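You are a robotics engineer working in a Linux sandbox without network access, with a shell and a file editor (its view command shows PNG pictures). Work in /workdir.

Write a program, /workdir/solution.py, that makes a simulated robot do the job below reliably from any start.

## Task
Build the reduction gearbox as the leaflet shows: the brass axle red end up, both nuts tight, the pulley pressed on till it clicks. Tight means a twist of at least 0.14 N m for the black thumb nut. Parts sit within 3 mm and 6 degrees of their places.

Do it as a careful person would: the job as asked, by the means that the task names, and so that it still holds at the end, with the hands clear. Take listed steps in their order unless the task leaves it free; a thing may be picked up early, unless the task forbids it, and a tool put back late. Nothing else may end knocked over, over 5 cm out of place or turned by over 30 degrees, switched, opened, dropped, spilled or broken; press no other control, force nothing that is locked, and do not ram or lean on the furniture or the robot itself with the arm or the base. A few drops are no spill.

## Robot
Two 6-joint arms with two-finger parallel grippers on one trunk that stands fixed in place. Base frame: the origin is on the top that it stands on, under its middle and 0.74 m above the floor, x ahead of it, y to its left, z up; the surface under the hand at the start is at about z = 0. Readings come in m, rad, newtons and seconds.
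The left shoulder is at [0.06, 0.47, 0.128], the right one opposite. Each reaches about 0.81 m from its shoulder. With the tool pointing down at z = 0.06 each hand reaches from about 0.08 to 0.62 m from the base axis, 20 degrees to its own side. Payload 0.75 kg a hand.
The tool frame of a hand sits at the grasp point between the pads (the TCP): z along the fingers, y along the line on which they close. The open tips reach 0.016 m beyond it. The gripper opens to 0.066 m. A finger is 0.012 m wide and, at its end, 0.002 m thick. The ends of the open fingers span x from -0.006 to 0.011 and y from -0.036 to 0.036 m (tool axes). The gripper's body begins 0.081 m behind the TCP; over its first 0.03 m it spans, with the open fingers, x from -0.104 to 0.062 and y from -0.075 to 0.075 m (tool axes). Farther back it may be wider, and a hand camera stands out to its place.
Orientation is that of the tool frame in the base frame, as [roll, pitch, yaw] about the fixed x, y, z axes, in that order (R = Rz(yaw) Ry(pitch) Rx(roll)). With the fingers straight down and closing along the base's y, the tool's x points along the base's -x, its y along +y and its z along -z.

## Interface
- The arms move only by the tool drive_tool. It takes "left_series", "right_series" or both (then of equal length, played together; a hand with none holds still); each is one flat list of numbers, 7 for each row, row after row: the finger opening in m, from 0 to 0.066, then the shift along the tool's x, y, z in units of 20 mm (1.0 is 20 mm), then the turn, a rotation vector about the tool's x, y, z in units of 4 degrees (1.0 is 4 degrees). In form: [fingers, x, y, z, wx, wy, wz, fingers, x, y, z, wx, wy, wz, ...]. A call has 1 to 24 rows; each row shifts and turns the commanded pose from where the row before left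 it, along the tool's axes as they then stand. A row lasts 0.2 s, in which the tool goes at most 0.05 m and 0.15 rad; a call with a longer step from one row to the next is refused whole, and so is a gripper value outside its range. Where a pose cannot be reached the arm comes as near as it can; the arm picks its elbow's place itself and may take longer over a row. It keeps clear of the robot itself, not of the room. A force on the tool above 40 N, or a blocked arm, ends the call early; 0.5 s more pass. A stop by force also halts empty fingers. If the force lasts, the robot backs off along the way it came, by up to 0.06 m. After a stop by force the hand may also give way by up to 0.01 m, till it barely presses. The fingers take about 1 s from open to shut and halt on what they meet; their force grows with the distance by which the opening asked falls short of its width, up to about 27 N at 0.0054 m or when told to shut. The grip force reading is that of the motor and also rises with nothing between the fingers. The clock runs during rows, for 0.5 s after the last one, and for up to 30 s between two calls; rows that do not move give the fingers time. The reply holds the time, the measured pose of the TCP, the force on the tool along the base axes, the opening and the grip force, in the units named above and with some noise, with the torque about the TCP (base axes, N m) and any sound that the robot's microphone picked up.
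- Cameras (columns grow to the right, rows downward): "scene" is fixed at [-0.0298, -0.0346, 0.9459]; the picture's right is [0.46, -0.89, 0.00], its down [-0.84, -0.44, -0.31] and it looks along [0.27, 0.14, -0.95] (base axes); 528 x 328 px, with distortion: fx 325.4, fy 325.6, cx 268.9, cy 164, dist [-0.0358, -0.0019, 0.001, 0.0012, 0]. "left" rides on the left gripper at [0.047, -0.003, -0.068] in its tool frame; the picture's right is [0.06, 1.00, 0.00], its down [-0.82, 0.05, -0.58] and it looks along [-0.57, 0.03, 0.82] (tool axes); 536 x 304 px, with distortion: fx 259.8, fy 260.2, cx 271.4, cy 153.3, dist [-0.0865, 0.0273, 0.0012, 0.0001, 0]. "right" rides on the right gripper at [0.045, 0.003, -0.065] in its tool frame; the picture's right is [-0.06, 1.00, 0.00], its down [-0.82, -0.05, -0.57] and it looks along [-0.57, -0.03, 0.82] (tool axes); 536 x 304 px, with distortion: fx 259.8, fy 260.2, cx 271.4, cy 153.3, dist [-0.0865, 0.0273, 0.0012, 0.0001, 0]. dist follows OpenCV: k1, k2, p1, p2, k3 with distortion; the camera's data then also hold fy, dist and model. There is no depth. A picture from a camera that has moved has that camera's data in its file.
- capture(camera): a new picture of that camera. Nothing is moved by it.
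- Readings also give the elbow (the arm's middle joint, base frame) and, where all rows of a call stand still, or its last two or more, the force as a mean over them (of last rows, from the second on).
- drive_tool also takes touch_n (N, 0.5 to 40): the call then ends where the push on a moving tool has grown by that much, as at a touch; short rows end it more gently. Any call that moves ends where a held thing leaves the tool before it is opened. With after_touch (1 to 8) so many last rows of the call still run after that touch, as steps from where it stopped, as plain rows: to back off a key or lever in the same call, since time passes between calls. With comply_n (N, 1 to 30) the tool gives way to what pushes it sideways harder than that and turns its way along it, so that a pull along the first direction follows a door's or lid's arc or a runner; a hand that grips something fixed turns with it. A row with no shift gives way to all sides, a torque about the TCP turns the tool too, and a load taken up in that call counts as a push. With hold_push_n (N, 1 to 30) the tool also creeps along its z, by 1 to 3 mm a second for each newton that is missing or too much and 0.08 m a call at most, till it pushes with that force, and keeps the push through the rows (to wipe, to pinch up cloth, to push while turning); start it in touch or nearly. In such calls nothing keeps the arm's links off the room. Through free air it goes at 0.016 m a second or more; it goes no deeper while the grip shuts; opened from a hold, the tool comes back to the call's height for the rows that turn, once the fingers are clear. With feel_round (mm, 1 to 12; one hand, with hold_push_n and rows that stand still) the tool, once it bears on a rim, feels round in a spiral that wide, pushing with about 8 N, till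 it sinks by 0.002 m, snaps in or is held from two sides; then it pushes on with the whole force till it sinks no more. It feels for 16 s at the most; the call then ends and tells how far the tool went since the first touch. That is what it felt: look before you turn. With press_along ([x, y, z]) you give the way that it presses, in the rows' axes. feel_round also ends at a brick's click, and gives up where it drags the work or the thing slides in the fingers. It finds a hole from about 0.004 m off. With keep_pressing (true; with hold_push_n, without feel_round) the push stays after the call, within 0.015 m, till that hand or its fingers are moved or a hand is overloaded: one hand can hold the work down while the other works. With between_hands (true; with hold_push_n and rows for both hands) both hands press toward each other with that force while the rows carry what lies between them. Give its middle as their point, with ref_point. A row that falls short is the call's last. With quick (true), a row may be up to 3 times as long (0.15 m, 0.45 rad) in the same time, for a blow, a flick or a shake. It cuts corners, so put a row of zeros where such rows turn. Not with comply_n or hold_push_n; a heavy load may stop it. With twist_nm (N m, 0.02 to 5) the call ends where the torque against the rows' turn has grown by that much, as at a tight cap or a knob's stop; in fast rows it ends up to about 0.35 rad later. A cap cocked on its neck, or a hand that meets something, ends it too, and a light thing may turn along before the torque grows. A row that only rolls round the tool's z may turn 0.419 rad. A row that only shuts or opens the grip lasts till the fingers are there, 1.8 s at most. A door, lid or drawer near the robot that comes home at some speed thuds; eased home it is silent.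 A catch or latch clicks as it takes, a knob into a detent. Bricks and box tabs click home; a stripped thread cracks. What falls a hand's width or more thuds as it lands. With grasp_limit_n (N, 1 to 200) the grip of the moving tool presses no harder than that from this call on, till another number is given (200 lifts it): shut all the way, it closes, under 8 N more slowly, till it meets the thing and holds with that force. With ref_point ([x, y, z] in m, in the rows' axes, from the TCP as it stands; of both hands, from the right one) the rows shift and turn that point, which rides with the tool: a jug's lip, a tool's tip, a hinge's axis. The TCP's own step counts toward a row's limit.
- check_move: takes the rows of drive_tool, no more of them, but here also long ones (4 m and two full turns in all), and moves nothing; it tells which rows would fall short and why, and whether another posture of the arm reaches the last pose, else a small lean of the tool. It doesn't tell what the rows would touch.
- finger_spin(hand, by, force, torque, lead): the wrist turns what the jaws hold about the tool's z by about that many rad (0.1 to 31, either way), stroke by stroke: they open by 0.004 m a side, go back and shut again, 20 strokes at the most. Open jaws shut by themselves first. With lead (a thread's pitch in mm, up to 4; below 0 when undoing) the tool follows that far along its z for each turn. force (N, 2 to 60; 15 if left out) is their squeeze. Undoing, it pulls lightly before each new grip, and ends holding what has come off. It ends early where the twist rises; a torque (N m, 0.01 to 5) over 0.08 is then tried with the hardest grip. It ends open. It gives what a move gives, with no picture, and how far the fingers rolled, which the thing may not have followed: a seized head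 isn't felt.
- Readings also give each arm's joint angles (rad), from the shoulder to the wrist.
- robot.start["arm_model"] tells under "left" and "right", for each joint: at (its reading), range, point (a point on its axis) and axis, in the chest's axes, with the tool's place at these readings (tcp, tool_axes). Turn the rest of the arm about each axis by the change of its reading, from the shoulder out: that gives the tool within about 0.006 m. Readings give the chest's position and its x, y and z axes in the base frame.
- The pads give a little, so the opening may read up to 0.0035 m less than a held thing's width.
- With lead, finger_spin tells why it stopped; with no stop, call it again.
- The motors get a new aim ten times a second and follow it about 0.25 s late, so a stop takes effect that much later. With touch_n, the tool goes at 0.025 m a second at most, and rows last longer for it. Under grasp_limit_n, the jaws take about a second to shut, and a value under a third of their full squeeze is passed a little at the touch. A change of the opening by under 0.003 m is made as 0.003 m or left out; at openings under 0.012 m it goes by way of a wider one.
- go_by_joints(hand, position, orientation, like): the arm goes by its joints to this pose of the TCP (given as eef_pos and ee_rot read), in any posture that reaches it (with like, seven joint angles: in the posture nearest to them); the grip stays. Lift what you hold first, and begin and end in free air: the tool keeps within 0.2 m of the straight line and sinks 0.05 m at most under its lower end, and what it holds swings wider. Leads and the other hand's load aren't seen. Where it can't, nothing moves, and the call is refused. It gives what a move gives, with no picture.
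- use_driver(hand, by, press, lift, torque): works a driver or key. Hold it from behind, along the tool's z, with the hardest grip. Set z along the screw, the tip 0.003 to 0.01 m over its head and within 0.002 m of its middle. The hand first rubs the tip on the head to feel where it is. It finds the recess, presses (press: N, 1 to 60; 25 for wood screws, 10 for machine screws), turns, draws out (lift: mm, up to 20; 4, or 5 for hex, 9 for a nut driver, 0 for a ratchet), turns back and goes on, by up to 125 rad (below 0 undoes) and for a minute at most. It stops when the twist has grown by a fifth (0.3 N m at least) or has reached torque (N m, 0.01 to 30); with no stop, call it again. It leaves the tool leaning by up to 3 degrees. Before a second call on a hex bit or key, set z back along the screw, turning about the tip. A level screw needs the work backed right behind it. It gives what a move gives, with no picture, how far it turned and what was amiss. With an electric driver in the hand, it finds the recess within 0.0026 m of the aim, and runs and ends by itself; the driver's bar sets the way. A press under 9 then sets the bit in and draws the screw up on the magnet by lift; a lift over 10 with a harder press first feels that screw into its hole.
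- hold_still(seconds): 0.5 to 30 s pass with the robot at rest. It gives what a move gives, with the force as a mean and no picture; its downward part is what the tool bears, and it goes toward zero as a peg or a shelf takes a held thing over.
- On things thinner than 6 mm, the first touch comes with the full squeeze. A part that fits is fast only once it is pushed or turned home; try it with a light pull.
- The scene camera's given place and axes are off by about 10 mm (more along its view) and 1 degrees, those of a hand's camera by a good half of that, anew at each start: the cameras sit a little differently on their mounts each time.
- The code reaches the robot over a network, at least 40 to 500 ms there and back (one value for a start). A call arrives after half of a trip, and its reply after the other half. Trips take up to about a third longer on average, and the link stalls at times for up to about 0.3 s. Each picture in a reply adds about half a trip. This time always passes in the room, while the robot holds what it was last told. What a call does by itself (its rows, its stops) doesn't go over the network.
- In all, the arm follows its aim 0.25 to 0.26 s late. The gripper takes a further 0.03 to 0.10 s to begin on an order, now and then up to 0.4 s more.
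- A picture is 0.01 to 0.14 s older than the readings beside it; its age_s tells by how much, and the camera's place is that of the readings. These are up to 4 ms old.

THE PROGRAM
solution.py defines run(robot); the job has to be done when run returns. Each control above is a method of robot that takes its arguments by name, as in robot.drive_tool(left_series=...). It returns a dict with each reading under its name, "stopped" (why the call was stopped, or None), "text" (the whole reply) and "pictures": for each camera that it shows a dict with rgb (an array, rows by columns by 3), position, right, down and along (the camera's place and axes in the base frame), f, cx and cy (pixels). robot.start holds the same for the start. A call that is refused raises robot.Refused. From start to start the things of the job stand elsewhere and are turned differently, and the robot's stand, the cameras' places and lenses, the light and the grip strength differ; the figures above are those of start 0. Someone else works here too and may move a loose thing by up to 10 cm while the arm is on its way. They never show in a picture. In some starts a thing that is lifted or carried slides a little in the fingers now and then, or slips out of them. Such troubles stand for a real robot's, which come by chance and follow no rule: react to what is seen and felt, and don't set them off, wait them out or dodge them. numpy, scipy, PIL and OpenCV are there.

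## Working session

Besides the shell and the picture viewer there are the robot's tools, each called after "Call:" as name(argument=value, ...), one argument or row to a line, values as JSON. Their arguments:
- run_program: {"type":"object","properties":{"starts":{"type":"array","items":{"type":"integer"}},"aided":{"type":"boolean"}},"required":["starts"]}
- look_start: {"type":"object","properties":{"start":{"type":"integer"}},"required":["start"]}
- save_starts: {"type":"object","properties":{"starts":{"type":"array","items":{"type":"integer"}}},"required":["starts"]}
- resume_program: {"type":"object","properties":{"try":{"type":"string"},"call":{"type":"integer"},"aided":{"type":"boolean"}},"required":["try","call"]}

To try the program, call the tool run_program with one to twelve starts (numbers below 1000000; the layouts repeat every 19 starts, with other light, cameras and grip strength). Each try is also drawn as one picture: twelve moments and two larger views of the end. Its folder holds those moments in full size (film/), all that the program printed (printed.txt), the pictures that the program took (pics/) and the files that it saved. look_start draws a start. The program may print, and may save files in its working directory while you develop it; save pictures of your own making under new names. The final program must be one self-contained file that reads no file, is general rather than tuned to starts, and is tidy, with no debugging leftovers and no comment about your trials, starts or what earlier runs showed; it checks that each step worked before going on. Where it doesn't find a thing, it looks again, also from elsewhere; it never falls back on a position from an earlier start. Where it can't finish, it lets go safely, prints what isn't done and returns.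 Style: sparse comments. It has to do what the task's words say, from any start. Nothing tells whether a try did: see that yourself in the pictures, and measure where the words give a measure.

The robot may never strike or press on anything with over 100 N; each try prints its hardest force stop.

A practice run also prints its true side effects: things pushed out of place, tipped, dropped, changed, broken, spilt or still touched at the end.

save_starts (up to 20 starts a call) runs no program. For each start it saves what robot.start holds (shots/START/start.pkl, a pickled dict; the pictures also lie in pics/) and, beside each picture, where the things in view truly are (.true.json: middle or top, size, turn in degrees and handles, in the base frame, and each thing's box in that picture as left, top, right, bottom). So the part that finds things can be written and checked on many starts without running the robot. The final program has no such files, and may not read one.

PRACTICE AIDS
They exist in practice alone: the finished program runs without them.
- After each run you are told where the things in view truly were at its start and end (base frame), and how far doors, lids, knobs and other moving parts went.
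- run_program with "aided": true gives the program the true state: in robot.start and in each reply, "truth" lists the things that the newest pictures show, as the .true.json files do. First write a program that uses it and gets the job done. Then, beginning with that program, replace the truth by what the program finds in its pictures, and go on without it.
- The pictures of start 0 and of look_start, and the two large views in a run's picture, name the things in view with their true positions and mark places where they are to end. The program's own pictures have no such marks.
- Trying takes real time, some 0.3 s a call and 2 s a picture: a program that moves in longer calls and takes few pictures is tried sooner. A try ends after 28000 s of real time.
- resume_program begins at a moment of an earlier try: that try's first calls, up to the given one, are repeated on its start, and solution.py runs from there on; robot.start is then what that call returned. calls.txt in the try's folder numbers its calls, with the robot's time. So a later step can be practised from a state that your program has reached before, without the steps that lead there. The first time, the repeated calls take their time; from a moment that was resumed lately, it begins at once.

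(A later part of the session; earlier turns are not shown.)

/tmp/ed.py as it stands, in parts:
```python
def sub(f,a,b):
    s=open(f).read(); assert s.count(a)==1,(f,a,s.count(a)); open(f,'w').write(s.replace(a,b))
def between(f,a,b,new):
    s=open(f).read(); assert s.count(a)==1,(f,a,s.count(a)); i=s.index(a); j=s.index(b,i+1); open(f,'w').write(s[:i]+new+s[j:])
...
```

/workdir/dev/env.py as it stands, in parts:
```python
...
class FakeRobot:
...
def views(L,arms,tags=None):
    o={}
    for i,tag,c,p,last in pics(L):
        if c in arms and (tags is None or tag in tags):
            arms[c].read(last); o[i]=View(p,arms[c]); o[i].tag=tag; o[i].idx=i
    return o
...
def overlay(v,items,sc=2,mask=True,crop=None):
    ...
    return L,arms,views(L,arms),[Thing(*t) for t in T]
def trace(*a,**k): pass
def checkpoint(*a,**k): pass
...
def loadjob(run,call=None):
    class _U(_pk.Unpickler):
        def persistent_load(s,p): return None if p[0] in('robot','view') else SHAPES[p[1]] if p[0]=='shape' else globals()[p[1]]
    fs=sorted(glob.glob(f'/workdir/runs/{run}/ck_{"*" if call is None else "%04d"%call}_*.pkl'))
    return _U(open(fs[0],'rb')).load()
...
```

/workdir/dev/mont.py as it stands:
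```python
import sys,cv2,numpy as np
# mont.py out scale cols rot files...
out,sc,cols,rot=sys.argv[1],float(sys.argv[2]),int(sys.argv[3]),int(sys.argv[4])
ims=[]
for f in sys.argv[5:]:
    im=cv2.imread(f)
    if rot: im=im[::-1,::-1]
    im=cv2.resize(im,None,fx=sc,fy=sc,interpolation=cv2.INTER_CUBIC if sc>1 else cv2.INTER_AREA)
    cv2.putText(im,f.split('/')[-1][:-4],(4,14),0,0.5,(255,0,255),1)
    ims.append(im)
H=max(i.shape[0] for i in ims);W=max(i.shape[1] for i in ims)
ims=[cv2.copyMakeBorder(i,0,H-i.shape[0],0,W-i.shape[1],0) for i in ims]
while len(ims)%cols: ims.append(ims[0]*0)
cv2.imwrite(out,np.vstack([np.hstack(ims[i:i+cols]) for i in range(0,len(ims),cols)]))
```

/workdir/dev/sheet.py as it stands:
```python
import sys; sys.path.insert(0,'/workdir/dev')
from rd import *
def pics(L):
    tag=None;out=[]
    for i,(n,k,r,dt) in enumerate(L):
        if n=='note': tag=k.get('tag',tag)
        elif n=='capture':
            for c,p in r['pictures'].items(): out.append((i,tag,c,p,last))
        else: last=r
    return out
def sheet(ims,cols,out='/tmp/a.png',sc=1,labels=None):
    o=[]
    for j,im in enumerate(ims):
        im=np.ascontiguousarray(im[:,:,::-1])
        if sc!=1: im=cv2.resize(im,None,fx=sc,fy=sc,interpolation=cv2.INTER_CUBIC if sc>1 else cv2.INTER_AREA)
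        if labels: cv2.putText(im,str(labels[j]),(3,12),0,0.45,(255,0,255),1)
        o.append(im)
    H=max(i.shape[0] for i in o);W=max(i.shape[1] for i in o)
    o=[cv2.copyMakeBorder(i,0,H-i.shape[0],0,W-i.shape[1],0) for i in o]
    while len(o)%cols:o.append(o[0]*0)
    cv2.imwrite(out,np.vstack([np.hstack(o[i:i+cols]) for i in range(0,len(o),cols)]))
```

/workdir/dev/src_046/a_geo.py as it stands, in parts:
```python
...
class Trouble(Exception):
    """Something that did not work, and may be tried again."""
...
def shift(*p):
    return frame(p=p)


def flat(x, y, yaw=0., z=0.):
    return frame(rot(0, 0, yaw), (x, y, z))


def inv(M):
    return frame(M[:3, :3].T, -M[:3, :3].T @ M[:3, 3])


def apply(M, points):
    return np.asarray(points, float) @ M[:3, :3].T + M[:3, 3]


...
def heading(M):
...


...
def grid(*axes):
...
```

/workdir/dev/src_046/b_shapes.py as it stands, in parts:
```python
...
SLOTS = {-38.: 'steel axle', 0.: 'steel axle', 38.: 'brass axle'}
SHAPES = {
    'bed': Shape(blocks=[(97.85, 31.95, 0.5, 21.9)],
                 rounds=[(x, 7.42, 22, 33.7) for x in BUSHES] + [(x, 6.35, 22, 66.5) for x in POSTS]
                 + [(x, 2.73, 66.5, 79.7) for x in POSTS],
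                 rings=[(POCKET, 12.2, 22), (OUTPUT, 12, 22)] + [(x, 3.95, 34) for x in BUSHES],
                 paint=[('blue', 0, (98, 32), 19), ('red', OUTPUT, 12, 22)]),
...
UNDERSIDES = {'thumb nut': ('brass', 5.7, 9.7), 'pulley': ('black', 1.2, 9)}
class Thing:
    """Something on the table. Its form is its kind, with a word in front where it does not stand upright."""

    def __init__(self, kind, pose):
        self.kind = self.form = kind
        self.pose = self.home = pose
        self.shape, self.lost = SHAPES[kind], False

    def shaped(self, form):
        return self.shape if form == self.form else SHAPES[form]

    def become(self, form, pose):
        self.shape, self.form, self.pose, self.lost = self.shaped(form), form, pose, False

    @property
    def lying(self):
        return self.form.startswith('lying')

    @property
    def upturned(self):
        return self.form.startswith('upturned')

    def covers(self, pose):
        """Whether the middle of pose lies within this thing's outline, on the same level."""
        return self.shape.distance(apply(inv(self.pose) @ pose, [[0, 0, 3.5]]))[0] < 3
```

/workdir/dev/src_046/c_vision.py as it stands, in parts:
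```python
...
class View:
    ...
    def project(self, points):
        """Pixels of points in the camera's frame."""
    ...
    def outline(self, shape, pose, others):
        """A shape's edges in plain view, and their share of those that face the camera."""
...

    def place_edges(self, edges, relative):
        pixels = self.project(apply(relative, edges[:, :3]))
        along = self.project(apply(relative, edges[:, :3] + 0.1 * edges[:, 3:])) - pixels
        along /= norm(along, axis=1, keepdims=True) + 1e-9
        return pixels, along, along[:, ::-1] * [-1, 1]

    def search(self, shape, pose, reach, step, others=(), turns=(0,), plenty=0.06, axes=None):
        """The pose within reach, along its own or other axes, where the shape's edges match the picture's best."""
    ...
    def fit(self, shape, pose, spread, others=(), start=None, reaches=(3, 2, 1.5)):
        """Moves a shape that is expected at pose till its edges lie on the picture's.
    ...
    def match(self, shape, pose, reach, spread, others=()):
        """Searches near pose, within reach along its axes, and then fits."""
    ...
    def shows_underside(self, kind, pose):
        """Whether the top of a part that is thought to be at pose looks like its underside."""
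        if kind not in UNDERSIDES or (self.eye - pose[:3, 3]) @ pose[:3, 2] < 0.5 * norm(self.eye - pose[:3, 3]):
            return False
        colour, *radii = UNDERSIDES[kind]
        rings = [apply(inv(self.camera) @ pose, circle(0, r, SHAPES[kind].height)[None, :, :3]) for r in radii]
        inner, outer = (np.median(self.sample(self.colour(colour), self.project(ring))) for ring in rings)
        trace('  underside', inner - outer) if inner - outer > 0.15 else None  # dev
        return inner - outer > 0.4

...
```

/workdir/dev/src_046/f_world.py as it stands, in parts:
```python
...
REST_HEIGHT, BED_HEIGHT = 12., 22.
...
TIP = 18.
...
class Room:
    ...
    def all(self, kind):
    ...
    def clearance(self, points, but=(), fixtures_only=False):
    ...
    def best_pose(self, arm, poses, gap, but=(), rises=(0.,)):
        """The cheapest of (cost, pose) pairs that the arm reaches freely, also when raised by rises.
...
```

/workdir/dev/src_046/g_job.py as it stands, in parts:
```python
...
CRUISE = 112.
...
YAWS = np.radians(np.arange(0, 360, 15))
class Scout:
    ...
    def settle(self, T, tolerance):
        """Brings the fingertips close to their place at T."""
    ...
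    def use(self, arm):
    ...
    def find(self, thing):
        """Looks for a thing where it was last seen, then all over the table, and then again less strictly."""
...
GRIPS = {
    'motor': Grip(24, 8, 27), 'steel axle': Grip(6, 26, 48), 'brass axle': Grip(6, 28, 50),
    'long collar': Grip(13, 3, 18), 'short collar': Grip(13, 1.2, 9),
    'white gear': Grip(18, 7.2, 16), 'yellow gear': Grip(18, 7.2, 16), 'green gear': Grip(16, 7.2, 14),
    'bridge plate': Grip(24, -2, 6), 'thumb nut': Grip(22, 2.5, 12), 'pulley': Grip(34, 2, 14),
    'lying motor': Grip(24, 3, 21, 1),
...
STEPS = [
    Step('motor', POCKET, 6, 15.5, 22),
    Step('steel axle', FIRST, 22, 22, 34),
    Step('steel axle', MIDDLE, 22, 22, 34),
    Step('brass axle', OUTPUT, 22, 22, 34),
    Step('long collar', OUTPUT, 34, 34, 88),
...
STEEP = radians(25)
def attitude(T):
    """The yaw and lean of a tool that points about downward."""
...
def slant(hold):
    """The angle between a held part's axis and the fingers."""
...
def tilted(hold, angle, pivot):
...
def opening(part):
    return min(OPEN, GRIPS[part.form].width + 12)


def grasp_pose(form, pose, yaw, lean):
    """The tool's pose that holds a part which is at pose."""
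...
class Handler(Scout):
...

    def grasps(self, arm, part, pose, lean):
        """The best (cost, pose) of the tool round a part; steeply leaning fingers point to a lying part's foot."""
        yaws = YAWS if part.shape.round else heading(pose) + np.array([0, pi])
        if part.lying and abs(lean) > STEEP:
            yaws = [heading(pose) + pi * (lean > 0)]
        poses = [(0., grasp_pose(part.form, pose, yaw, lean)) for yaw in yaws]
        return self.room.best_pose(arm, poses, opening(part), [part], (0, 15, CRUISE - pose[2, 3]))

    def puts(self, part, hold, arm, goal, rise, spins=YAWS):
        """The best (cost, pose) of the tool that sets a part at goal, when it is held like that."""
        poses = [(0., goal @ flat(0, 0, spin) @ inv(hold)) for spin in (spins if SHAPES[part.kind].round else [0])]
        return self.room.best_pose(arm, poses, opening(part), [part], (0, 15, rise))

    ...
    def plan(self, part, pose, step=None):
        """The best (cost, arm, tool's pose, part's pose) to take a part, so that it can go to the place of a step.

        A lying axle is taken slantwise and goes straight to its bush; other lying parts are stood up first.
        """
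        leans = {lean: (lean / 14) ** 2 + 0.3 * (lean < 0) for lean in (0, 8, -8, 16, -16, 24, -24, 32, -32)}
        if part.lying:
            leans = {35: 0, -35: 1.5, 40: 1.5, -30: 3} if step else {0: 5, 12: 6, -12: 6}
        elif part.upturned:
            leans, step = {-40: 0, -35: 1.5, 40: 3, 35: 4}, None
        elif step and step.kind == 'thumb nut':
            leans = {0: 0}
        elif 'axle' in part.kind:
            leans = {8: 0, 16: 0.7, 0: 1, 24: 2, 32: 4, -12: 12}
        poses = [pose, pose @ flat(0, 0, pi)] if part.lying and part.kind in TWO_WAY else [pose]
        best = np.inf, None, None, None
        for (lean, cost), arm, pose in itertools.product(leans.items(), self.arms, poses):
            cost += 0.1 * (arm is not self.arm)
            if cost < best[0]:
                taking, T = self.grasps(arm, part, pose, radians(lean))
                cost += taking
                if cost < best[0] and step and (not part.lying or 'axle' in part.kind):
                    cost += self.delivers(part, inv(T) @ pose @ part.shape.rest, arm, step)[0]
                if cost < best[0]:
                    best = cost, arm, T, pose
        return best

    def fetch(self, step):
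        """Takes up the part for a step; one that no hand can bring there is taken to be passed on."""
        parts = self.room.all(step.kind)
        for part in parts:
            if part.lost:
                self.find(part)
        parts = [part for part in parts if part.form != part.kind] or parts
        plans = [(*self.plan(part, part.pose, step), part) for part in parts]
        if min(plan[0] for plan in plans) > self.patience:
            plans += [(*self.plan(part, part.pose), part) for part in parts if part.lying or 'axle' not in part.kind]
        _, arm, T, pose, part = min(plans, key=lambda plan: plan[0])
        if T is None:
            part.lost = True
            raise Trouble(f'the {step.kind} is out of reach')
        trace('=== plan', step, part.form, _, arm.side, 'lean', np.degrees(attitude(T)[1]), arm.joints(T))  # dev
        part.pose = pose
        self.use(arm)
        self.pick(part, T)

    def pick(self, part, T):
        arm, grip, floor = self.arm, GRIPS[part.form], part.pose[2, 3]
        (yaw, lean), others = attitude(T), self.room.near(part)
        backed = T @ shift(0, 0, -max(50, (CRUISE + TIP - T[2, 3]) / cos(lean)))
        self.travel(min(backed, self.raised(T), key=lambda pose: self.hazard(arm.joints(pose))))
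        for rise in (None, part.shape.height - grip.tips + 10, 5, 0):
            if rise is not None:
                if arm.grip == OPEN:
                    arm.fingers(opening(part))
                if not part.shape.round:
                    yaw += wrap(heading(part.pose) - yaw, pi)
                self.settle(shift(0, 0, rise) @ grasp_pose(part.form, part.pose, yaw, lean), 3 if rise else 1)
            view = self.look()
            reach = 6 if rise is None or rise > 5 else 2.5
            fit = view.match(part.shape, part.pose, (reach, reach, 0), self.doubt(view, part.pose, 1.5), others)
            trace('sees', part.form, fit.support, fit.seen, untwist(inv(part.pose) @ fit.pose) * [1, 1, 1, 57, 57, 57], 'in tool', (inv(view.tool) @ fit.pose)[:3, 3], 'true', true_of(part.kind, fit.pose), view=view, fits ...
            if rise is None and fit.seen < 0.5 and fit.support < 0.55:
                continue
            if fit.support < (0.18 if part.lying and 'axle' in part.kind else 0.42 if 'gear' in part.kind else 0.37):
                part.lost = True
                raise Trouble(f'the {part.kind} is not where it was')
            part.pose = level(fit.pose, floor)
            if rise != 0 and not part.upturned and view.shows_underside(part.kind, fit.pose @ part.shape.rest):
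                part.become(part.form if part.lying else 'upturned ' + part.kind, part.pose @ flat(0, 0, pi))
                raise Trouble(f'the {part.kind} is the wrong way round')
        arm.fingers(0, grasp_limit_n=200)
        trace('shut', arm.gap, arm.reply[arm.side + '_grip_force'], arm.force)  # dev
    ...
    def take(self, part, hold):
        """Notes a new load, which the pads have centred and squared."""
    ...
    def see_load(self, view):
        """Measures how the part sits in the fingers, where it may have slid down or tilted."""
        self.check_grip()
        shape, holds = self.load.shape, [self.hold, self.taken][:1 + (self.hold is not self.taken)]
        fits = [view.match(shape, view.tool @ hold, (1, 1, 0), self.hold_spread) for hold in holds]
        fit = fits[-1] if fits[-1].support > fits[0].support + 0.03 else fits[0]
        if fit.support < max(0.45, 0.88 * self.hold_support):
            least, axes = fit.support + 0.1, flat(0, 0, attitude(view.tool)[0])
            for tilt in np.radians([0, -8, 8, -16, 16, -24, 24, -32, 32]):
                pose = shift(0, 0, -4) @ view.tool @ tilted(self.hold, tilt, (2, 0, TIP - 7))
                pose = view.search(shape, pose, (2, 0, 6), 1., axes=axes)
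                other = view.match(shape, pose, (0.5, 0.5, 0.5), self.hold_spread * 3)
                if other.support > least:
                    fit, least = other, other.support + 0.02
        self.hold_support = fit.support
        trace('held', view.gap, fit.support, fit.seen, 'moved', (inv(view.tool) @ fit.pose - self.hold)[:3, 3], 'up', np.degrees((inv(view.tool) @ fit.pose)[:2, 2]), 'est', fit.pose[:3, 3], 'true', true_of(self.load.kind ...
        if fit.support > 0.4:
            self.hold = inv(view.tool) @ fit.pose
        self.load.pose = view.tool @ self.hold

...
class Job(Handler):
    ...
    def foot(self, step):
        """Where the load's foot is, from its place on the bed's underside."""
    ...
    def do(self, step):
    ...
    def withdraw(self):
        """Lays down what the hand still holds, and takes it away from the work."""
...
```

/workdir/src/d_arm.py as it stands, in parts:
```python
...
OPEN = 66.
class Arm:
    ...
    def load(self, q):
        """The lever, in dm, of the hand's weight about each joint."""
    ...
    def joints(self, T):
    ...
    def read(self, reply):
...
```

```bash
cd /workdir && cat > /tmp/e1.py <<'EOF'
exec(open('dev/ed.py').read())
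B='/workdir/src/b_shapes.py'
sub(B,'''    @property
    def upturned(self):''','''    @property
    def rod(self):
        """Whether it is a lying axle."""
        return self.lying and 'axle' in self.kind

    @property
    def upturned(self):''')
sub(G,"return min(OPEN, GRIPS[part.form].width + 12)","return min(OPEN, GRIPS[part.form].width + (8 if part.rod else 12))")
between(G,"    def grasps(self, arm, part, pose, lean):","    def puts(",'''    def grasps(self, arm, part, pose, lean, rights):
        """The best (cost, pose) of the tool round a part. Fingers that are to right a lying part point to its foot."""
        yaws = YAWS if part.shape.round else heading(pose) + np.array([0, pi])
        if rights:
            yaws = [heading(pose) + pi * (lean > 0)]
        alongs = (0, 7, 13, -8, -16, -22, -28) if part.rod else [0]
        poses = [(abs(along) / 7, grasp_pose(part.form, pose @ shift(along, 0, 0), yaw, lean))
                 for yaw in yaws for along in alongs]
        rises = 3.5 * (pose[2, 3] == BED_HEIGHT), 15, CRUISE - pose[2, 3]
        return self.room.best_pose(arm, poses, opening(part), [part], rises)

''')
sub(G,"leans = {35: 0, -35: 1.5, 40: 1.5, -30: 3} if step else {0: 5, 12: 6, -12: 6}",
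      "leans = {35: 0, -35: 1.5, 40: 1.5, -30: 3} if step else {0: 5, 15: 6, -15: 6, 32: 7, -32: 7}")
sub(G,"taking, T = self.grasps(arm, part, pose, radians(lean))","taking, T = self.grasps(arm, part, pose, radians(lean), part.lying and step)")
sub(G,"if cost < best[0] and step and (not part.lying or 'axle' in part.kind):","if cost < best[0] and step and (part.rod or not part.lying):")
between(G,"    def fetch(self, step):","    def pick(",'''    def propped(self, part):
        """Whether a lying axle is so near something that it may rest on it."""
        line = grid(np.linspace(-1, 1, 15) * part.shape.radius, [0], [3.5])
        return part.rod and self.room.clearance(apply(part.pose, line), [part]) < 5

    def fetch(self, step):
        """Takes up the part for a step; one that cannot go straight to its place is taken to be laid elsewhere."""
        parts = self.room.all(step.kind)
        for part in parts:
            if part.lost:
                self.find(part)
        parts = [part for part in parts if part.form != part.kind] or parts
        plans = [(*self.plan(part, part.pose, step), part, part.lying) for part in parts if not self.propped(part)]
        if all(plan[0] > self.patience for plan in plans):
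            plans += [(*self.plan(part, part.pose), part, False) for part in parts if part.form not in SLOTS.values()]
        _, arm, T, pose, part, rights = min(plans, key=lambda plan: plan[0])
        if T is None:
            part.lost = True
            raise Trouble(f'the {step.kind} is out of reach')
        trace('=== plan', step, part.form, _, arm.side, 'lean', np.degrees(attitude(T)[1]), arm.joints(T), rights)  # dev
        part.pose = pose
        self.use(arm)
        self.pick(part, T, rights)

''')
sub(G,"    def pick(self, part, T):","    def pick(self, part, T, rights):")
sub(G,'''        backed = T @ shift(0, 0, -max''','''        along = shift((inv(part.pose) @ (T - grasp_pose(part.form, part.pose, yaw, lean)))[0, 3], 0, 0)
        backed = T @ shift(0, 0, -max''')
sub(G,"self.settle(shift(0, 0, rise) @ grasp_pose(part.form, part.pose, yaw, lean), 3 if rise else 1)",
      "self.settle(shift(0, 0, rise) @ grasp_pose(part.form, part.pose @ along, yaw, lean), 3 if rise else 1)")
sub(G,"(0.18 if part.lying and 'axle' in part.kind else","(0.18 if part.rod else")
sub(G,"        if part.lying and abs(lean) > STEEP:\n            hold = hold @","        if rights:\n            hold = hold @")
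sub(G,"        if fit.support < max(0.45, 0.88 * self.hold_support):\n            least, axes = fit.support + 0.1, flat(0, 0, attitude(view.tool)[0])",
"""        if fit.support < max(0.45, 0.88 * self.hold_support) and not self.load.rod:
            least, axes = fit.support + 0.1, flat(0, 0, attitude(view.tool)[0])
            plenty = 0.7 * len(view.outline(shape, view.tool @ self.taken, ())[0])""")
sub(G,"                if other.support > least:","                if other.support > least and len(view.outline(shape, other.pose, ())[0]) > plenty:")
EOF
python3 /tmp/e1.py && cat > /tmp/t1.py <<'EOF'
exec(open('/workdir/dev/env.py').read())
import time
for run,call in (('046_start67',242),('046_start73',288),('046_start76',197),('046_start67',184)):
    job=loadjob(run,call)
    for a in job.arms: a.robot=FakeRobot(None)
    step=STEPS[job.done]
    for part in job.room.all(step.kind):
        if not part.lying: continue
        t=time.time()
        print(run,part.form,part.pose[:3,3],heading(part.pose),'propped',job.propped(part))
        for s in (step,None):
            c,arm,T,pose=job.plan(part,part.pose,s)
            print('  ',s is not None,c,arm and arm.side,None if T is None else (np.degrees(attitude(T)),(inv(pose)@T)[:3,3],arm.joints(T)),time.time()-t)
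# edge counts by slant for a held axle
job=loadjob('046_start67',232);L=load('046_start67/');V=views(L,{a.side:a for a in job.arms})
v=V[207]
for form,lean in (('lying steel axle',35),('lying steel axle',-35),('steel axle',8),('steel axle',16),('steel axle',-12)):
    P=np.eye(4); T=grasp_pose(form,P,pi if lean>0 else 0,radians(lean)); hold=inv(T)@P@SHAPES[form].rest
    print(form,lean,np.degrees(slant(hold)),[len(v.outline(SHAPES['steel axle'],v.tool@tilted(hold,radians(t),(2,0,TIP-7)),())[0]) for t in range(-32,33,8)])
EOF
python3 /tmp/t1.py
```

```text
046_start67 lying steel axle [257.6  -73.29  22.  ] 3.0281462522101616 propped True
   True 4.477579119894296 right (array([-6.5, 35. ]), array([21.76, -0.  , 19.21]), array([ 1.4 ,  0.4 ,  1.8 , -0.68,  1.08,  1.97])) 0.31482529640197754
   False 10.002501655257305 right (array([-6.5, 15. ]), array([16.86, -0.  , 19.02]), array([ 1.24,  0.37,  1.73, -0.27,  1.04,  1.56])) 0.8892853260040283
046_start73 lying steel axle [165.07 221.37   0.  ] 2.5132741228718345 propped True
   True inf None None 0.13998961448669434
   False 7.873894348010293 left (array([-36.,   0.]), array([13. ,  0. , 17.3]), array([-1.2 , -0.03,  2.41,  0.04,  0.79, -0.62])) 0.5776345729827881
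046_start76 lying steel axle [167.07 -52.2   22.  ] 1.4224433403753785 propped True
   True 11.118375628935103 right (array([ 81.5, -30. ]), array([24.06,  0.  , 16.39]), array([ 1.37,  0.85,  0.98, -0.12,  1.84,  0.04])) 0.20973682403564453
   False 6.8480592134554055 right (array([81.5,  0. ]), array([10. ,  0. , 17.3]), array([ 1.35,  0.43,  1.64, -0.08,  1.08,  0.03])) 0.41327905654907227
lying steel axle 35 -54.99999999999998 [52, 51, 48, 43, 40, 37, 32, 48, 37]
lying steel axle -35 55.0 [50, 50, 52, 54, 50, 49, 49, 51, 47]
steel axle 8 8.000000000000016 [36, 35, 39, 48, 52, 54, 54, 56, 56]
steel axle 16 16.0 [34, 40, 50, 52, 54, 56, 56, 58, 57]
steel axle -12 -11.999999999999986 [41, 50, 37, 35, 35, 42, 48, 52, 54]
```

```bash
cd /workdir && cat > /tmp/e2.py <<'EOF'
exec(open('dev/ed.py').read())
C='/workdir/src/c_vision.py'
sub(C,'''    def place_edges(self, edges, relative):''','''    def extent(self, shape, pose):
        """In how many small cells of the picture a shape's edges are seen."""
        points = apply(inv(self.camera) @ pose, self.outline(shape, pose, ())[0][:, :3])
        return len(np.unique(self.project(points) // 6, axis=0))

    def place_edges(self, edges, relative):''')
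between(G,"            plenty = 0.7 *","        self.hold_support = fit.support",'''            extent = view.extent(shape, fit.pose) + 1
            for tilt in np.radians([0, -8, 8, -16, 16, -24, 24, -32, 32]):
                pose = shift(0, 0, -4) @ view.tool @ tilted(self.hold, tilt, (2, 0, TIP - 7))
                pose = view.search(shape, pose, (2, 0, 6), 1., axes=axes)
                other = view.match(shape, pose, (0.5, 0.5, 0.5), self.hold_spread * 3)
                merit = other.support * min(1, 1.1 * view.extent(shape, other.pose) / extent) ** 0.7
                trace('   tilt', np.degrees(tilt), other.support, merit, np.degrees(slant(inv(view.tool) @ other.pose)), (inv(view.tool) @ other.pose)[:3, 3]) if DEBUG else None  # dev
                if merit > least:
                    fit, least = other, merit + 0.02
''')
EOF
python3 /tmp/e2.py && sed -i 's/^def trace(\*a,\*\*k): pass/DEBUG=False\ndef trace(*a,**k):\n    if DEBUG: print(*[round(x,2) if isinstance(x,float) else x for x in a])/' dev/env.py && cat dev/log.py && cat > /tmp/t2.py <<'EOF'
exec(open('/workdir/dev/env.py').read())
job=loadjob('046_start67',232);L=load('046_start67/');V=views(L,{a.side:a for a in job.arms})
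job.arm=job.arms[1]
v=V[207]; v4=V[204]
for form,lean in (('lying steel axle',35),('lying steel axle',-35),('steel axle',8),('steel axle',16),('steel axle',-12)):
    P=np.eye(4); T=grasp_pose(form,P,pi if lean>0 else 0,radians(lean)); hold=inv(T)@P@SHAPES[form].rest
    print(form,lean,np.degrees(slant(hold)),[v.extent(SHAPES['steel axle'],v.tool@tilted(hold,radians(t),(2,0,TIP-7))) for t in range(-32,33,8)])
DEBUG=True
P=np.eye(4); T=grasp_pose('lying steel axle',P,pi,radians(35)); hold=inv(T)@P; hold[:3,3]=[-0.8,0.2,25.7]; hold=hold@SHAPES['lying steel axle'].rest
job.arm.gap=4.6
job.take(Thing('steel axle',P),hold); print(job.hold[:3,3],np.degrees(slant(job.hold)))
print(v.match(SHAPES['steel axle'], v.tool @ job.hold, (1, 1, 0), job.hold_spread).support)
job.see_load(v)
cv2.imwrite('/tmp/m.png',overlay(v,[(SHAPES['steel axle'],v.tool@job.hold,[])],4,False,(apply(v.tool,[2,0,15]),250))[...,::-1])
EOF
python3 /tmp/t2.py
```

```text
import pickle as _pk, time as _tm, os as _os
np.set_printoptions(suppress=True,linewidth=250,precision=1)
_LOG=[None,0]
def sounds(arm):
    return [l for l in arm.reply['text'].split('\n') if l and not l.startswith(('left','right','chest','clock','stops so'))] or ''
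_TFS=[]
def _TF():
    if not _LOG[0]: return None
    if not _TFS: _TFS.append(open('trace.txt','w'))
    return _TFS[0]
def trace(*a,view=None,fits=()):
    tag=f'[{_LOG[0].n}]' if _LOG[0] else ''
    print(tag,*[f'{x:.2f}' if isinstance(x,(float,np.floating)) else x for x in a],flush=True,file=_TF())
    if view is not None and _LOG[0]:
        im=cv2.resize(view.rgb,None,fx=2,fy=2,interpolation=cv2.INTER_CUBIC) if getattr(view,'im',None) is None else view.im
        for shape,pose,others in fits:
            e=view.outline(shape,pose,others)[0]
            for u in view.project(apply(inv(view.camera)@pose,e[:,:3])): cv2.circle(im,(int((u[0]+.5)*2),int((u[1]+.5)*2)),1,(255,0,255),-1)
        view.im=im; cv2.imwrite(f'v{_LOG[0].n:04d}.jpg',im[:,:,::-1])
class Logged:
    def __init__(self, robot):
        self._r=robot; self.start=robot.start; self.Refused=robot.Refused; self.last_truth=[]
        self._f=open('log.pkl','wb'); self.n=0; self.t0=_tm.time(); _LOG[0]=self
        self._put('start',{},robot.start,0)
    def _put(self,name,k,r,dt):
        q=dict(r)
        if q.get('pictures'):
            self.last_truth=q.get('truth') or []
            q['pictures']={c:dict(p,rgb=None,png=cv2.imencode('.png',p['rgb'])[1].tobytes()) for c,p in q['pictures'].items()}
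        _pk.dump((name,k,q,dt),self._f); self._f.flush()
    def __getattr__(self,name):
        def call(**k):
            if _tm.time()-self.t0>LIMIT: raise SystemExit('dev time limit')
            t=_tm.time(); r=getattr(self._r,name)(**k); self.n+=1
            self._put(name,k,r,_tm.time()-t); return r
        return call

_NAMES={'gearbox bed':'bed','pinion motor':'motor','short steel axle':'steel axle','long output axle':'brass axle','white nylon gear':'white gear','yellow nylon gear':'yellow gear','green nylon gear':'green gear','black thumb nut':'thumb nut','output pulley':'pulley'}
def true_of(kind,pose):
    c=[t for t in _LOG[0].last_truth if _NAMES.get(t['name'],t['name'])==kind]
    if not c: return None
    t=min(c,key=lambda t:norm(np.array(t['centre'][:2])*1000-pose[:2,3]))
    return f"{[round(1000*v) for v in t['centre'][:2]]} foot {t['foot_top_z'][0]*1000:.0f} tilt {t['tilt']}"
class _P(_pk.Pickler):
    def persistent_id(s,o):
        if isinstance(o,Logged): return ('robot',)
        if isinstance(o,type) and globals().get(o.__name__) is o and o.__module__==__name__: return ('cls',o.__name__)
        if isinstance(o,View): return ('view',[v is o for v in _JOB[0].views].index(True))
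        if isinstance(o,(Shape,Tipped)):
            for k,v in SHAPES.items():
                if v is o: return ('shape',k)
            for k,v in globals().items():
                if v is o: return ('cls',k)
class _U(_pk.Unpickler):
    def persistent_load(s,p): return None if p[0]=='view' else _LOG[0] if p[0]=='robot' else SHAPES[p[1]] if p[0]=='shape' else globals()[p[1]]
def sample(tag,view,kind,pose,others):
    with open('samples.pkl','ab') as f: _pk.dump((_LOG[0].n,tag,kind,pose,[(t.kind,t.pose) for t in others]),f)
def checkpoint(job,tag,**k):
    job.ck=dict(k,tag=tag); _JOB[0]=job
    if not _os.path.exists('views.pkl'):
        _pk.dump([dict(side=v.arm.side,png=cv2.imencode('.png',v.rgb)[1],**{n:getattr(v,n) for n in ('gap','q','focal','centre','lens','size')}) for v in job.views],open('views.pkl','wb'))
    with open(f'ck_{_LOG[0].n:04d}_{tag}.pkl','wb') as f: _P(f).dump(job)
_JOB=[None]
def restore_views(job,folder):
    job.views=[]
    for d in _pk.load(open(folder+'/views.pkl','rb')):
        v=View.__new__(View); v.__dict__.update(d); v.rgb=cv2.imdecode(d['png'],1); v.arm=[a for a in job.arms if a.side==d['side']][0]; v.prepare(); job.views.append(v)
LIMIT,RESUME=9000,None
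def run(robot):
    robot=Logged(robot)
    if RESUME:
        import glob
        robot.n=RESUME[1]
        job=_U(open(sorted(glob.glob(f'/workdir/runs/{RESUME[0]}/ck_{RESUME[1]:04d}_*.pkl'))[-1],'rb')).load()
        restore_views(job,f'/workdir/runs/{RESUME[0]}')
    else:
        job=Job(robot); job.survey()
    try: main(job)
    except (Trouble,Impasse) as e: trace('GAVE UP',e); job.withdraw()

def main(job):
    job.build(); job.withdraw(); trace('ALL DONE', job.arm.reply['clock'], _tm.time()-_LOG[0].t0)
lying steel axle 35 -54.99999999999998 [26, 26, 24, 20, 18, 15, 14, 15, 16]
lying steel axle -35 55.0 [26, 25, 28, 33, 29, 33, 30, 32, 29]
steel axle 8 8.000000000000016 [15, 18, 20, 24, 27, 29, 31, 36, 34]
steel axle 16 16.0 [16, 21, 26, 26, 31, 34, 33, 36, 35]
steel axle -12 -11.999999999999986 [18, 13, 15, 15, 19, 23, 26, 27, 31]
[-24.09   0.    38.51] -54.99999999999998
0.5920844914911092
   tilt 0.0 0.62 0.62 -56.56 [-22.39   0.47  37.09]
   tilt -8.0 0.69 0.69 -61.93 [-25.93   0.37  35.16]
   tilt 8.0 0.57 0.57 -47.04 [-17.72   0.14  46.3 ]
   tilt -16.0 0.47 0.47 -70.99 [-29.33  -0.21  27.1 ]
   tilt 16.0 0.55 0.55 -39.32 [-10.93   0.21  47.44]
   tilt -24.0 0.42 0.42 -78.8 [-33.35  -0.16  28.28]
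   tilt 24.0 0.43 0.35 -30.9 [-12.29   0.12  48.89]
   tilt -32.0 0.36 0.36 -85.63 [-34.63  -0.2   23.05]
   tilt 32.0 0.73 0.68 -23.67 [-2.33 -0.04 49.96]
held 4.6 0.59 0.56 moved [-0.23  0.43 -0.18] up [46.57 -0.44] est [179.13 263.88  35.58] true None
```

View /tmp/m.png

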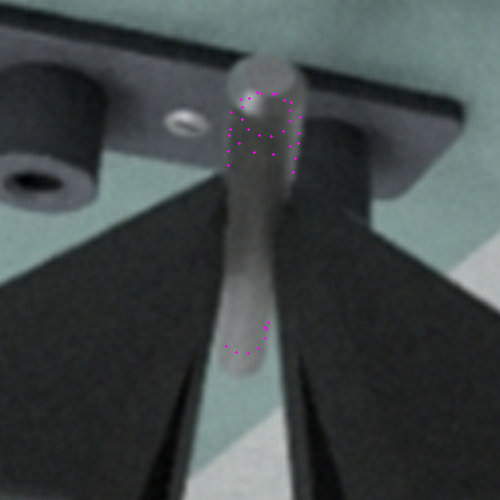

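```bash
cd /workdir && cat > /tmp/e3.py <<'EOF'
exec(open('dev/ed.py').read())
C='/workdir/src/c_vision.py'
between(C,"    def extent(self, shape, pose):","    def place_edges(",'''    def facing(self, pose):
        """The cosine of the angle between a pose's z and the way to the camera."""
        return (self.eye - pose[:3, 3]) @ pose[:3, 2] / norm(self.eye - pose[:3, 3])

''')
sub(C,"if kind not in UNDERSIDES or (self.eye - pose[:3, 3]) @ pose[:3, 2] < 0.5 * norm(self.eye - pose[:3, 3]):","if kind not in UNDERSIDES or self.facing(pose) < 0.5:")
between(G,"            extent = view.extent(shape","        self.hold_support = fit.support",'''            for tilt in np.radians([0, -8, 8, -16, 16, -24, 24, -32, 32]):
                pose = shift(0, 0, -4) @ view.tool @ tilted(self.hold, tilt, (2, 0, TIP - 7))
                pose = view.search(shape, pose, (2, 0, 6), 1., axes=axes)
                other = view.match(shape, pose, (0.5, 0.5, 0.5), self.hold_spread * 3)
                end_on = 'axle' in self.load.kind and view.facing(other.pose) > 0.993
                if other.support > least and not end_on:
                    fit, least = other, other.support + 0.02
''')
EOF
python3 /tmp/e3.py && cat >> /tmp/t2.py <<'EOF'
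for form,lean in (('lying steel axle',35),('steel axle',8),('steel axle',-12)):
    P=np.eye(4); T=grasp_pose(form,P,pi if lean>0 else 0,radians(lean)); hold=inv(T)@P@SHAPES[form].rest
    print(form,lean,[round(np.degrees(acos(v.facing(v.tool@tilted(hold,radians(t),(2,0,TIP-7)))))) for t in range(-32,33,8)])
EOF
sed -i '/v.extent/s/.*/    pass/' /tmp/t2.py; python3 /tmp/t2.py
cat > dev/x_few.py <<'EOF'

def main(job):
    for k in range(N_STEPS):
        job.do(STEPS[job.done]); job.done+=1
    job.withdraw(); trace('ALL DONE')
N_STEPS=1
EOF
./build.sh 046_start73 279 dev/x_few.py
```

```text
[-24.09   0.    38.51] -54.99999999999998
0.5920844914911092
held 4.6 0.59 0.56 moved [-0.23  0.43 -0.18] up [46.57 -0.44] est [179.13 263.88  35.58] true None
lying steel axle 35 [43, 37, 31, 25, 19, 13, 8, 2, 4]
steel axle 8 [6, 12, 18, 24, 30, 36, 42, 49, 55]
steel axle -12 [8, 3, 4, 9, 15, 21, 27, 33, 40]
2270 solution.py
```

Call:
resume_program(
  try="046_start73",
  call=279,
)

```text
start 73: the program ran to its end; ended at 690 s after 122 calls; force stops 3, the hardest at 40 N; side effects: none; picture: runs/047_start73/film.png
truly, at the start (base frame, m): gearbox bed middle [0.272, 0.149, 0.041], turned -84.0 degrees; pinion motor middle [0.11, -0.055, 0.018], turned 171.0 degrees; long collar middle [0.222, -0.107, 0.009], turned 164.0 degrees; white nylon gear middle [0.162, -0.177, 0.008], turned 55.0 degrees; yellow nylon gear middle [0.363, 0.152, 0.008], turned 1.0 degrees; green nylon gear middle [0.154, 0.113, 0.007], turned -148.0 degrees; bridge plate middle [0.363, -0.05, 0.015], turned -92.0 degrees; black thumb nut middle [0.272, -0.019, 0.006], turned 76.0 degrees; black thumb nut middle [0.343, -0.202, 0.006], turned -26.0 degrees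; output pulley middle [0.263, -0.236, 0.007], turned 115.0 degrees; leaflet middle [0.551, -0.032, 0.133], turned -88.0 degrees; tall spacer middle [0.295, -0.385, 0.014], turned -90.0 degrees; brass thumb nut middle [0.36, -0.384, 0.008], turned -90.0 degrees
truly, at the end (base frame, m): gearbox bed middle [0.272, 0.149, 0.041], turned -84.0 degrees; pinion motor middle [0.266, 0.204, 0.024], turned 114.0 degrees; short steel axle middle [0.272, 0.142, 0.049], turned -27.0 degrees; short steel axle middle [0.269, 0.174, 0.049], turned 138.0 degrees; long collar middle [0.222, -0.107, 0.009], turned 164.0 degrees; white nylon gear middle [0.162, -0.177, 0.008], turned 55.0 degrees; yellow nylon gear middle [0.363, 0.152, 0.008], turned 1.0 degrees; green nylon gear middle [0.154, 0.113, 0.007], turned -148.0 degrees; bridge plate middle [0.363, -0.05, 0.015], turned -92.0 degrees; black thumb nut middle [0.272, -0.019, 0.006], turned 76.0 degrees; black thumb nut middle [0.343, -0.202, 0.006], turned -26.0 degrees; output pulley middle [0.263, -0.236, 0.007], turned 115.0 degrees; drive wheel middle [0.315, -0.51, 0.03], turned 90.0 degrees; tall spacer middle [0.295, -0.435, 0.014], turned -90.0 degrees; long battery cell middle [0.223, -0.415, 0.012], turned -90.0 degrees; tall spacer middle [0.295, -0.385, 0.014], turned -90.0 degrees
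steel axle: the left hand was stopped: stopped in row 12 (left hand): the force on the tool passed its limit at 40 N (the readings are from after the stop); the commanded pose is now the measured one
steel axle: the left hand was stopped: stopped in row 12 (left hand): the force on the tool passed its limit at 40 N (the readings are from after the stop); the commanded pose is now the measured one
steel axle: the left hand was stopped: stopped in row 12 (left hand): the force on the tool passed its limit at 40 N (the readings are from after the stop); the commanded pose is now the measured one
```

```bash
cd /workdir && cut -c1-210 runs/047_start73/trace.txt | head -70; ls runs/047_start73/v03[0-1]*
```

```text
[281] search steel axle [(np.float64(0.54), 'lying steel axle', array([ 77., 557.,   0.]), 2.27), (np.float64(0.52), 'lying steel axle', array([163., 217.,   0.]), 2.4)] true None
[284]   route 120 42.89 0
[287] TROUBLE the left hand was stopped: stopped in row 12 (left hand): the force on the tool passed its limit at 40 N (the readings are from after the stop); the commanded pose is now the measured one ['stoppe
[291]   route 30 16.62 0
[295] search steel axle [(np.float64(0.54), 'lying steel axle', array([ 75., 560.,   0.]), 2.25), (np.float64(0.54), 'lying steel axle', array([164., 216.,   0.]), 2.4)] true None
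[298]   route 150 50.00 0
[301] TROUBLE the left hand was stopped: stopped in row 12 (left hand): the force on the tool passed its limit at 40 N (the readings are from after the stop); the commanded pose is now the measured one ['stoppe
[305]   route 30 10.00 0
[309] search steel axle [(np.float64(0.54), 'lying steel axle', array([ 78., 557.,   0.]), 2.27), (np.float64(0.5), 'lying steel axle', array([164., 216.,   0.]), 2.4)] true None
[312]   route 120 41.33 0
[315] TROUBLE the left hand was stopped: stopped in row 12 (left hand): the force on the tool passed its limit at 40 N (the readings are from after the stop); the commanded pose is now the measured one ['stoppe
[319]   route 60 20.00 0
[323] search steel axle [(np.float64(0.53), 'lying steel axle', array([163., 218.,   0.]), 2.44)] true None
[326] search steel axle [(np.float64(0.7), 'lying steel axle', array([165., 218.,   0.]), 2.44), (np.float64(0.67), 'lying steel axle', array([165., 218.,   0.]), 2.4)] true None
[330] search steel axle [(np.float64(0.77), 'lying steel axle', array([166., 221.,   0.]), 2.53), (np.float64(0.73), 'lying steel axle', array([165., 221.,   0.]), 2.51)] true None
[330] === plan Step(kind='steel axle', x=7.4, seat=22, low=22, mouth=34) lying steel axle 7.17 left lean 0.00 [-1.2 -0.   2.4  0.   0.8 -0.6] False
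[333] sees lying steel axle 0.80 0.53 [-0.9  1.1  0.   0.   0.  -3. ] in tool [-19.5  -2.1 129.5] true None
[335] settled 0 [-0.2  0.5 -1.1] [ 0.2 -0.1 -1. ]
[336] sees lying steel axle 0.82 0.53 [0. 0. 0. 0. 0. 1.] in tool [-19.   -0.4  32.5] true None
[337] settled 0 [ 0.5 -0.6 -0.4] [ 0.6 -1.8 -0.7]
[338] sees lying steel axle 0.73 0.53 [1. 0. 0. 0. 0. 0.] in tool [-16.8   0.3  22. ] true None
[342] settled 3 [ 0.4 -1.   1.2] [-0.6  1.8  4.8]
[343] sees lying steel axle 0.76 0.56 [ 1. -0.  0.  0.  0. -2.] in tool [-17.    0.3  18.3] true None
[344] shut 4.60 27.20 [0.3 1.3 2.2]
[346] held 4.60 0.73 0.50 moved [ 3.9 -1.3 -0. ] up [-0.   0.3] est [160.3 221.1  33.5] true None
[346] === lay down lying steel axle 1.84 [191.5  40.1  18.3]
[350] held 4.60 0.70 0.50 moved [ 2.  -0.2 -0. ] up [-0.   0.3] est [197.5  32.7  11.9] true None
[351] set down [198.3  28.6   1.1] [0.2 0.7 2.4]
[355] === plan Step(kind='steel axle', x=7.4, seat=22, low=22, mouth=34) lying steel axle 1.83 left lean 35.00 [-1.5  0.3  2.   1.   0.5 -1.6] True
[359] sees lying steel axle 0.56 1.00 [-6.5 -5.5  0.   0.   0.  -5. ] in tool [ -8.4   4.5 162.5] true None
[362] settled 1 [-0.2 -0.1  0.8] [ 0.1  0.3 -0.5]
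[363] sees lying steel axle 0.59 1.00 [-5.   0.5  0.   0.   0.   0. ] in tool [ 5.3 -0.1 40.7] true None
[364] settled 0 [-2.  -1.5  0.2] [0.3 1.3 0.5]
[365] sees lying steel axle 0.63 1.00 [1.  0.5 0.  0.  0.  1. ] in tool [ 3.2  1.7 27.3] true None
[369] settled 3 [ 0.9 -1.7  2.2] [-1.1  0.   0.8]
[370] sees lying steel axle 0.61 1.00 [ 4.  -0.6  0.   0.   0.  -2. ] in tool [ 5.3  0.9 22.4] true None
[371] shut 4.60 27.00 [ 0.2 -0.4  2.2]
[373] held 4.60 0.76 0.60 moved [-2.5  0.4 -0.7] up [47.2 -0.9] est [226.9   8.3  38.6] true None
[376] bed 0.68 0.99 [ 0.6 -0.9  0.2  0.1  0.1 -0.1] at [272.9 147.    0.2] true None
[376] === deliver 0.83 22 [-1.4  0.6  1.5  0.7  1.7  0.7]
[380] held 4.60 0.73 0.61 moved [-0.1 -0.2  0. ] up [47.1 -0.6] est [273.5 138.   99.3] true None
[380] bed 0.68 0.39 [-0.1  1.3  0.7  0.   0.  -0.1] at [274.1 147.2   0.7] true None
[382] held 4.60 0.77 0.60 moved [-0.2 -0.1 -0.1] up [47.3 -0.4] est [274.2 138.5  51.7] true None
[382] bed 0.70 0.45 [ 0.4 -0.1  0.4 -0.1 -0.1 -0. ] at [274.  146.8   1.2] true None
[384] held 4.60 0.77 0.61 moved [-0.   0.1  0.1] up [47.2 -0.5] est [275.3 137.1  41.4] true None
[384] bed 0.71 0.46 [ 0.1  0.   0.3 -0.  -0.1 -0. ] at [274.1 146.7   1.5] true None
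[384] hover [0. 0.] [ 1.  -0.7  5.8]
[385] hover [0. 0.] [-0.3  0.3  4.8]
[386]   bear 4 0 to 33 [-0.2 -1.2 28.3] [-0.1  0.6  2.1] 
[387]   bear 4 0 to 25.82 [-0.3 -1.1 22.9] [-0.4  0.4  1.3] 
[388]   bear 4 0.00 to 20.90 [-0.4 -0.4 22.9] [-3.   1.2  9.9] 
[396] bed 0.78 0.85 [-1.  -0.2  0.4  0.2  0.   0.2] at [273.8 147.6   0.4] true None
[396] inspect steel axle 0.80 0.77 [-0.1 -0.   0.2] or 0.82 [-0.  -0.2  0.8] true None
[400]   route 60 20.00 0
[401] ALL DONE
runs/047_start73/v0309.jpg
```

```bash
cd /workdir && cat > /tmp/t3.py <<'EOF'
exec(open('/workdir/dev/env.py').read())
L=load('047_start73/')
for i in range(1,12):
    e=L[i];r=e[2]
    print(i+279,e[0],np.array(r['left_eef_pos'])*1000,np.degrees(r['left_ee_rot']),np.array(r['left_joint angles']),'elbow',np.array(r['left_elbow'])*1000,r['left_wrist_force'],r['stopped'])
job=loadjob('046_start73',279);print(job.room.wall,job.room.neighbour,job.room.leaflet,[a.shoulder for a in job.arms],[ (t.kind,t.pose[:2,3]) for t in job.room.things])
EOF
python3 /tmp/t3.py; python3 dev/mont.py /tmp/m.png 0.7 2 0 runs/047_start73/v0281.jpg runs/046_start73/film/$(ls runs/046_start73/film | head -1) ; ls runs/047_start73/film
```

```text
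280 drive_tool [229.8 270.8 185.1] [-178.42    4.41    2.12] [ 0.83 -0.26  0.    2.    0.04  1.48 -2.28] elbow [ 46.1 484.9 432.9] [0.8, 1.1, 0.4] None
00_0s.png
01_26s.png
02_56s.png
03_104s.png
04_137s.png
05_172s.png
06_227s.png
07_284s.png
08_354s.png
09_440s.png
10_583s.png
11_690s.pngTraceback (most recent call last):
  File "/tmp/t3.py", line 5, in <module>
    print(i+279,e[0],np.array(r['left_eef_pos'])*1000,np.degrees(r['left_ee_rot']),np.array(r['left_joint angles']),'elbow',np.array(r['left_elbow'])*1000,r['left_wrist_force'],r['stopped'])
                              ~^^^^^^^^^^^^^^^^
KeyError: 'left_eef_pos'
```

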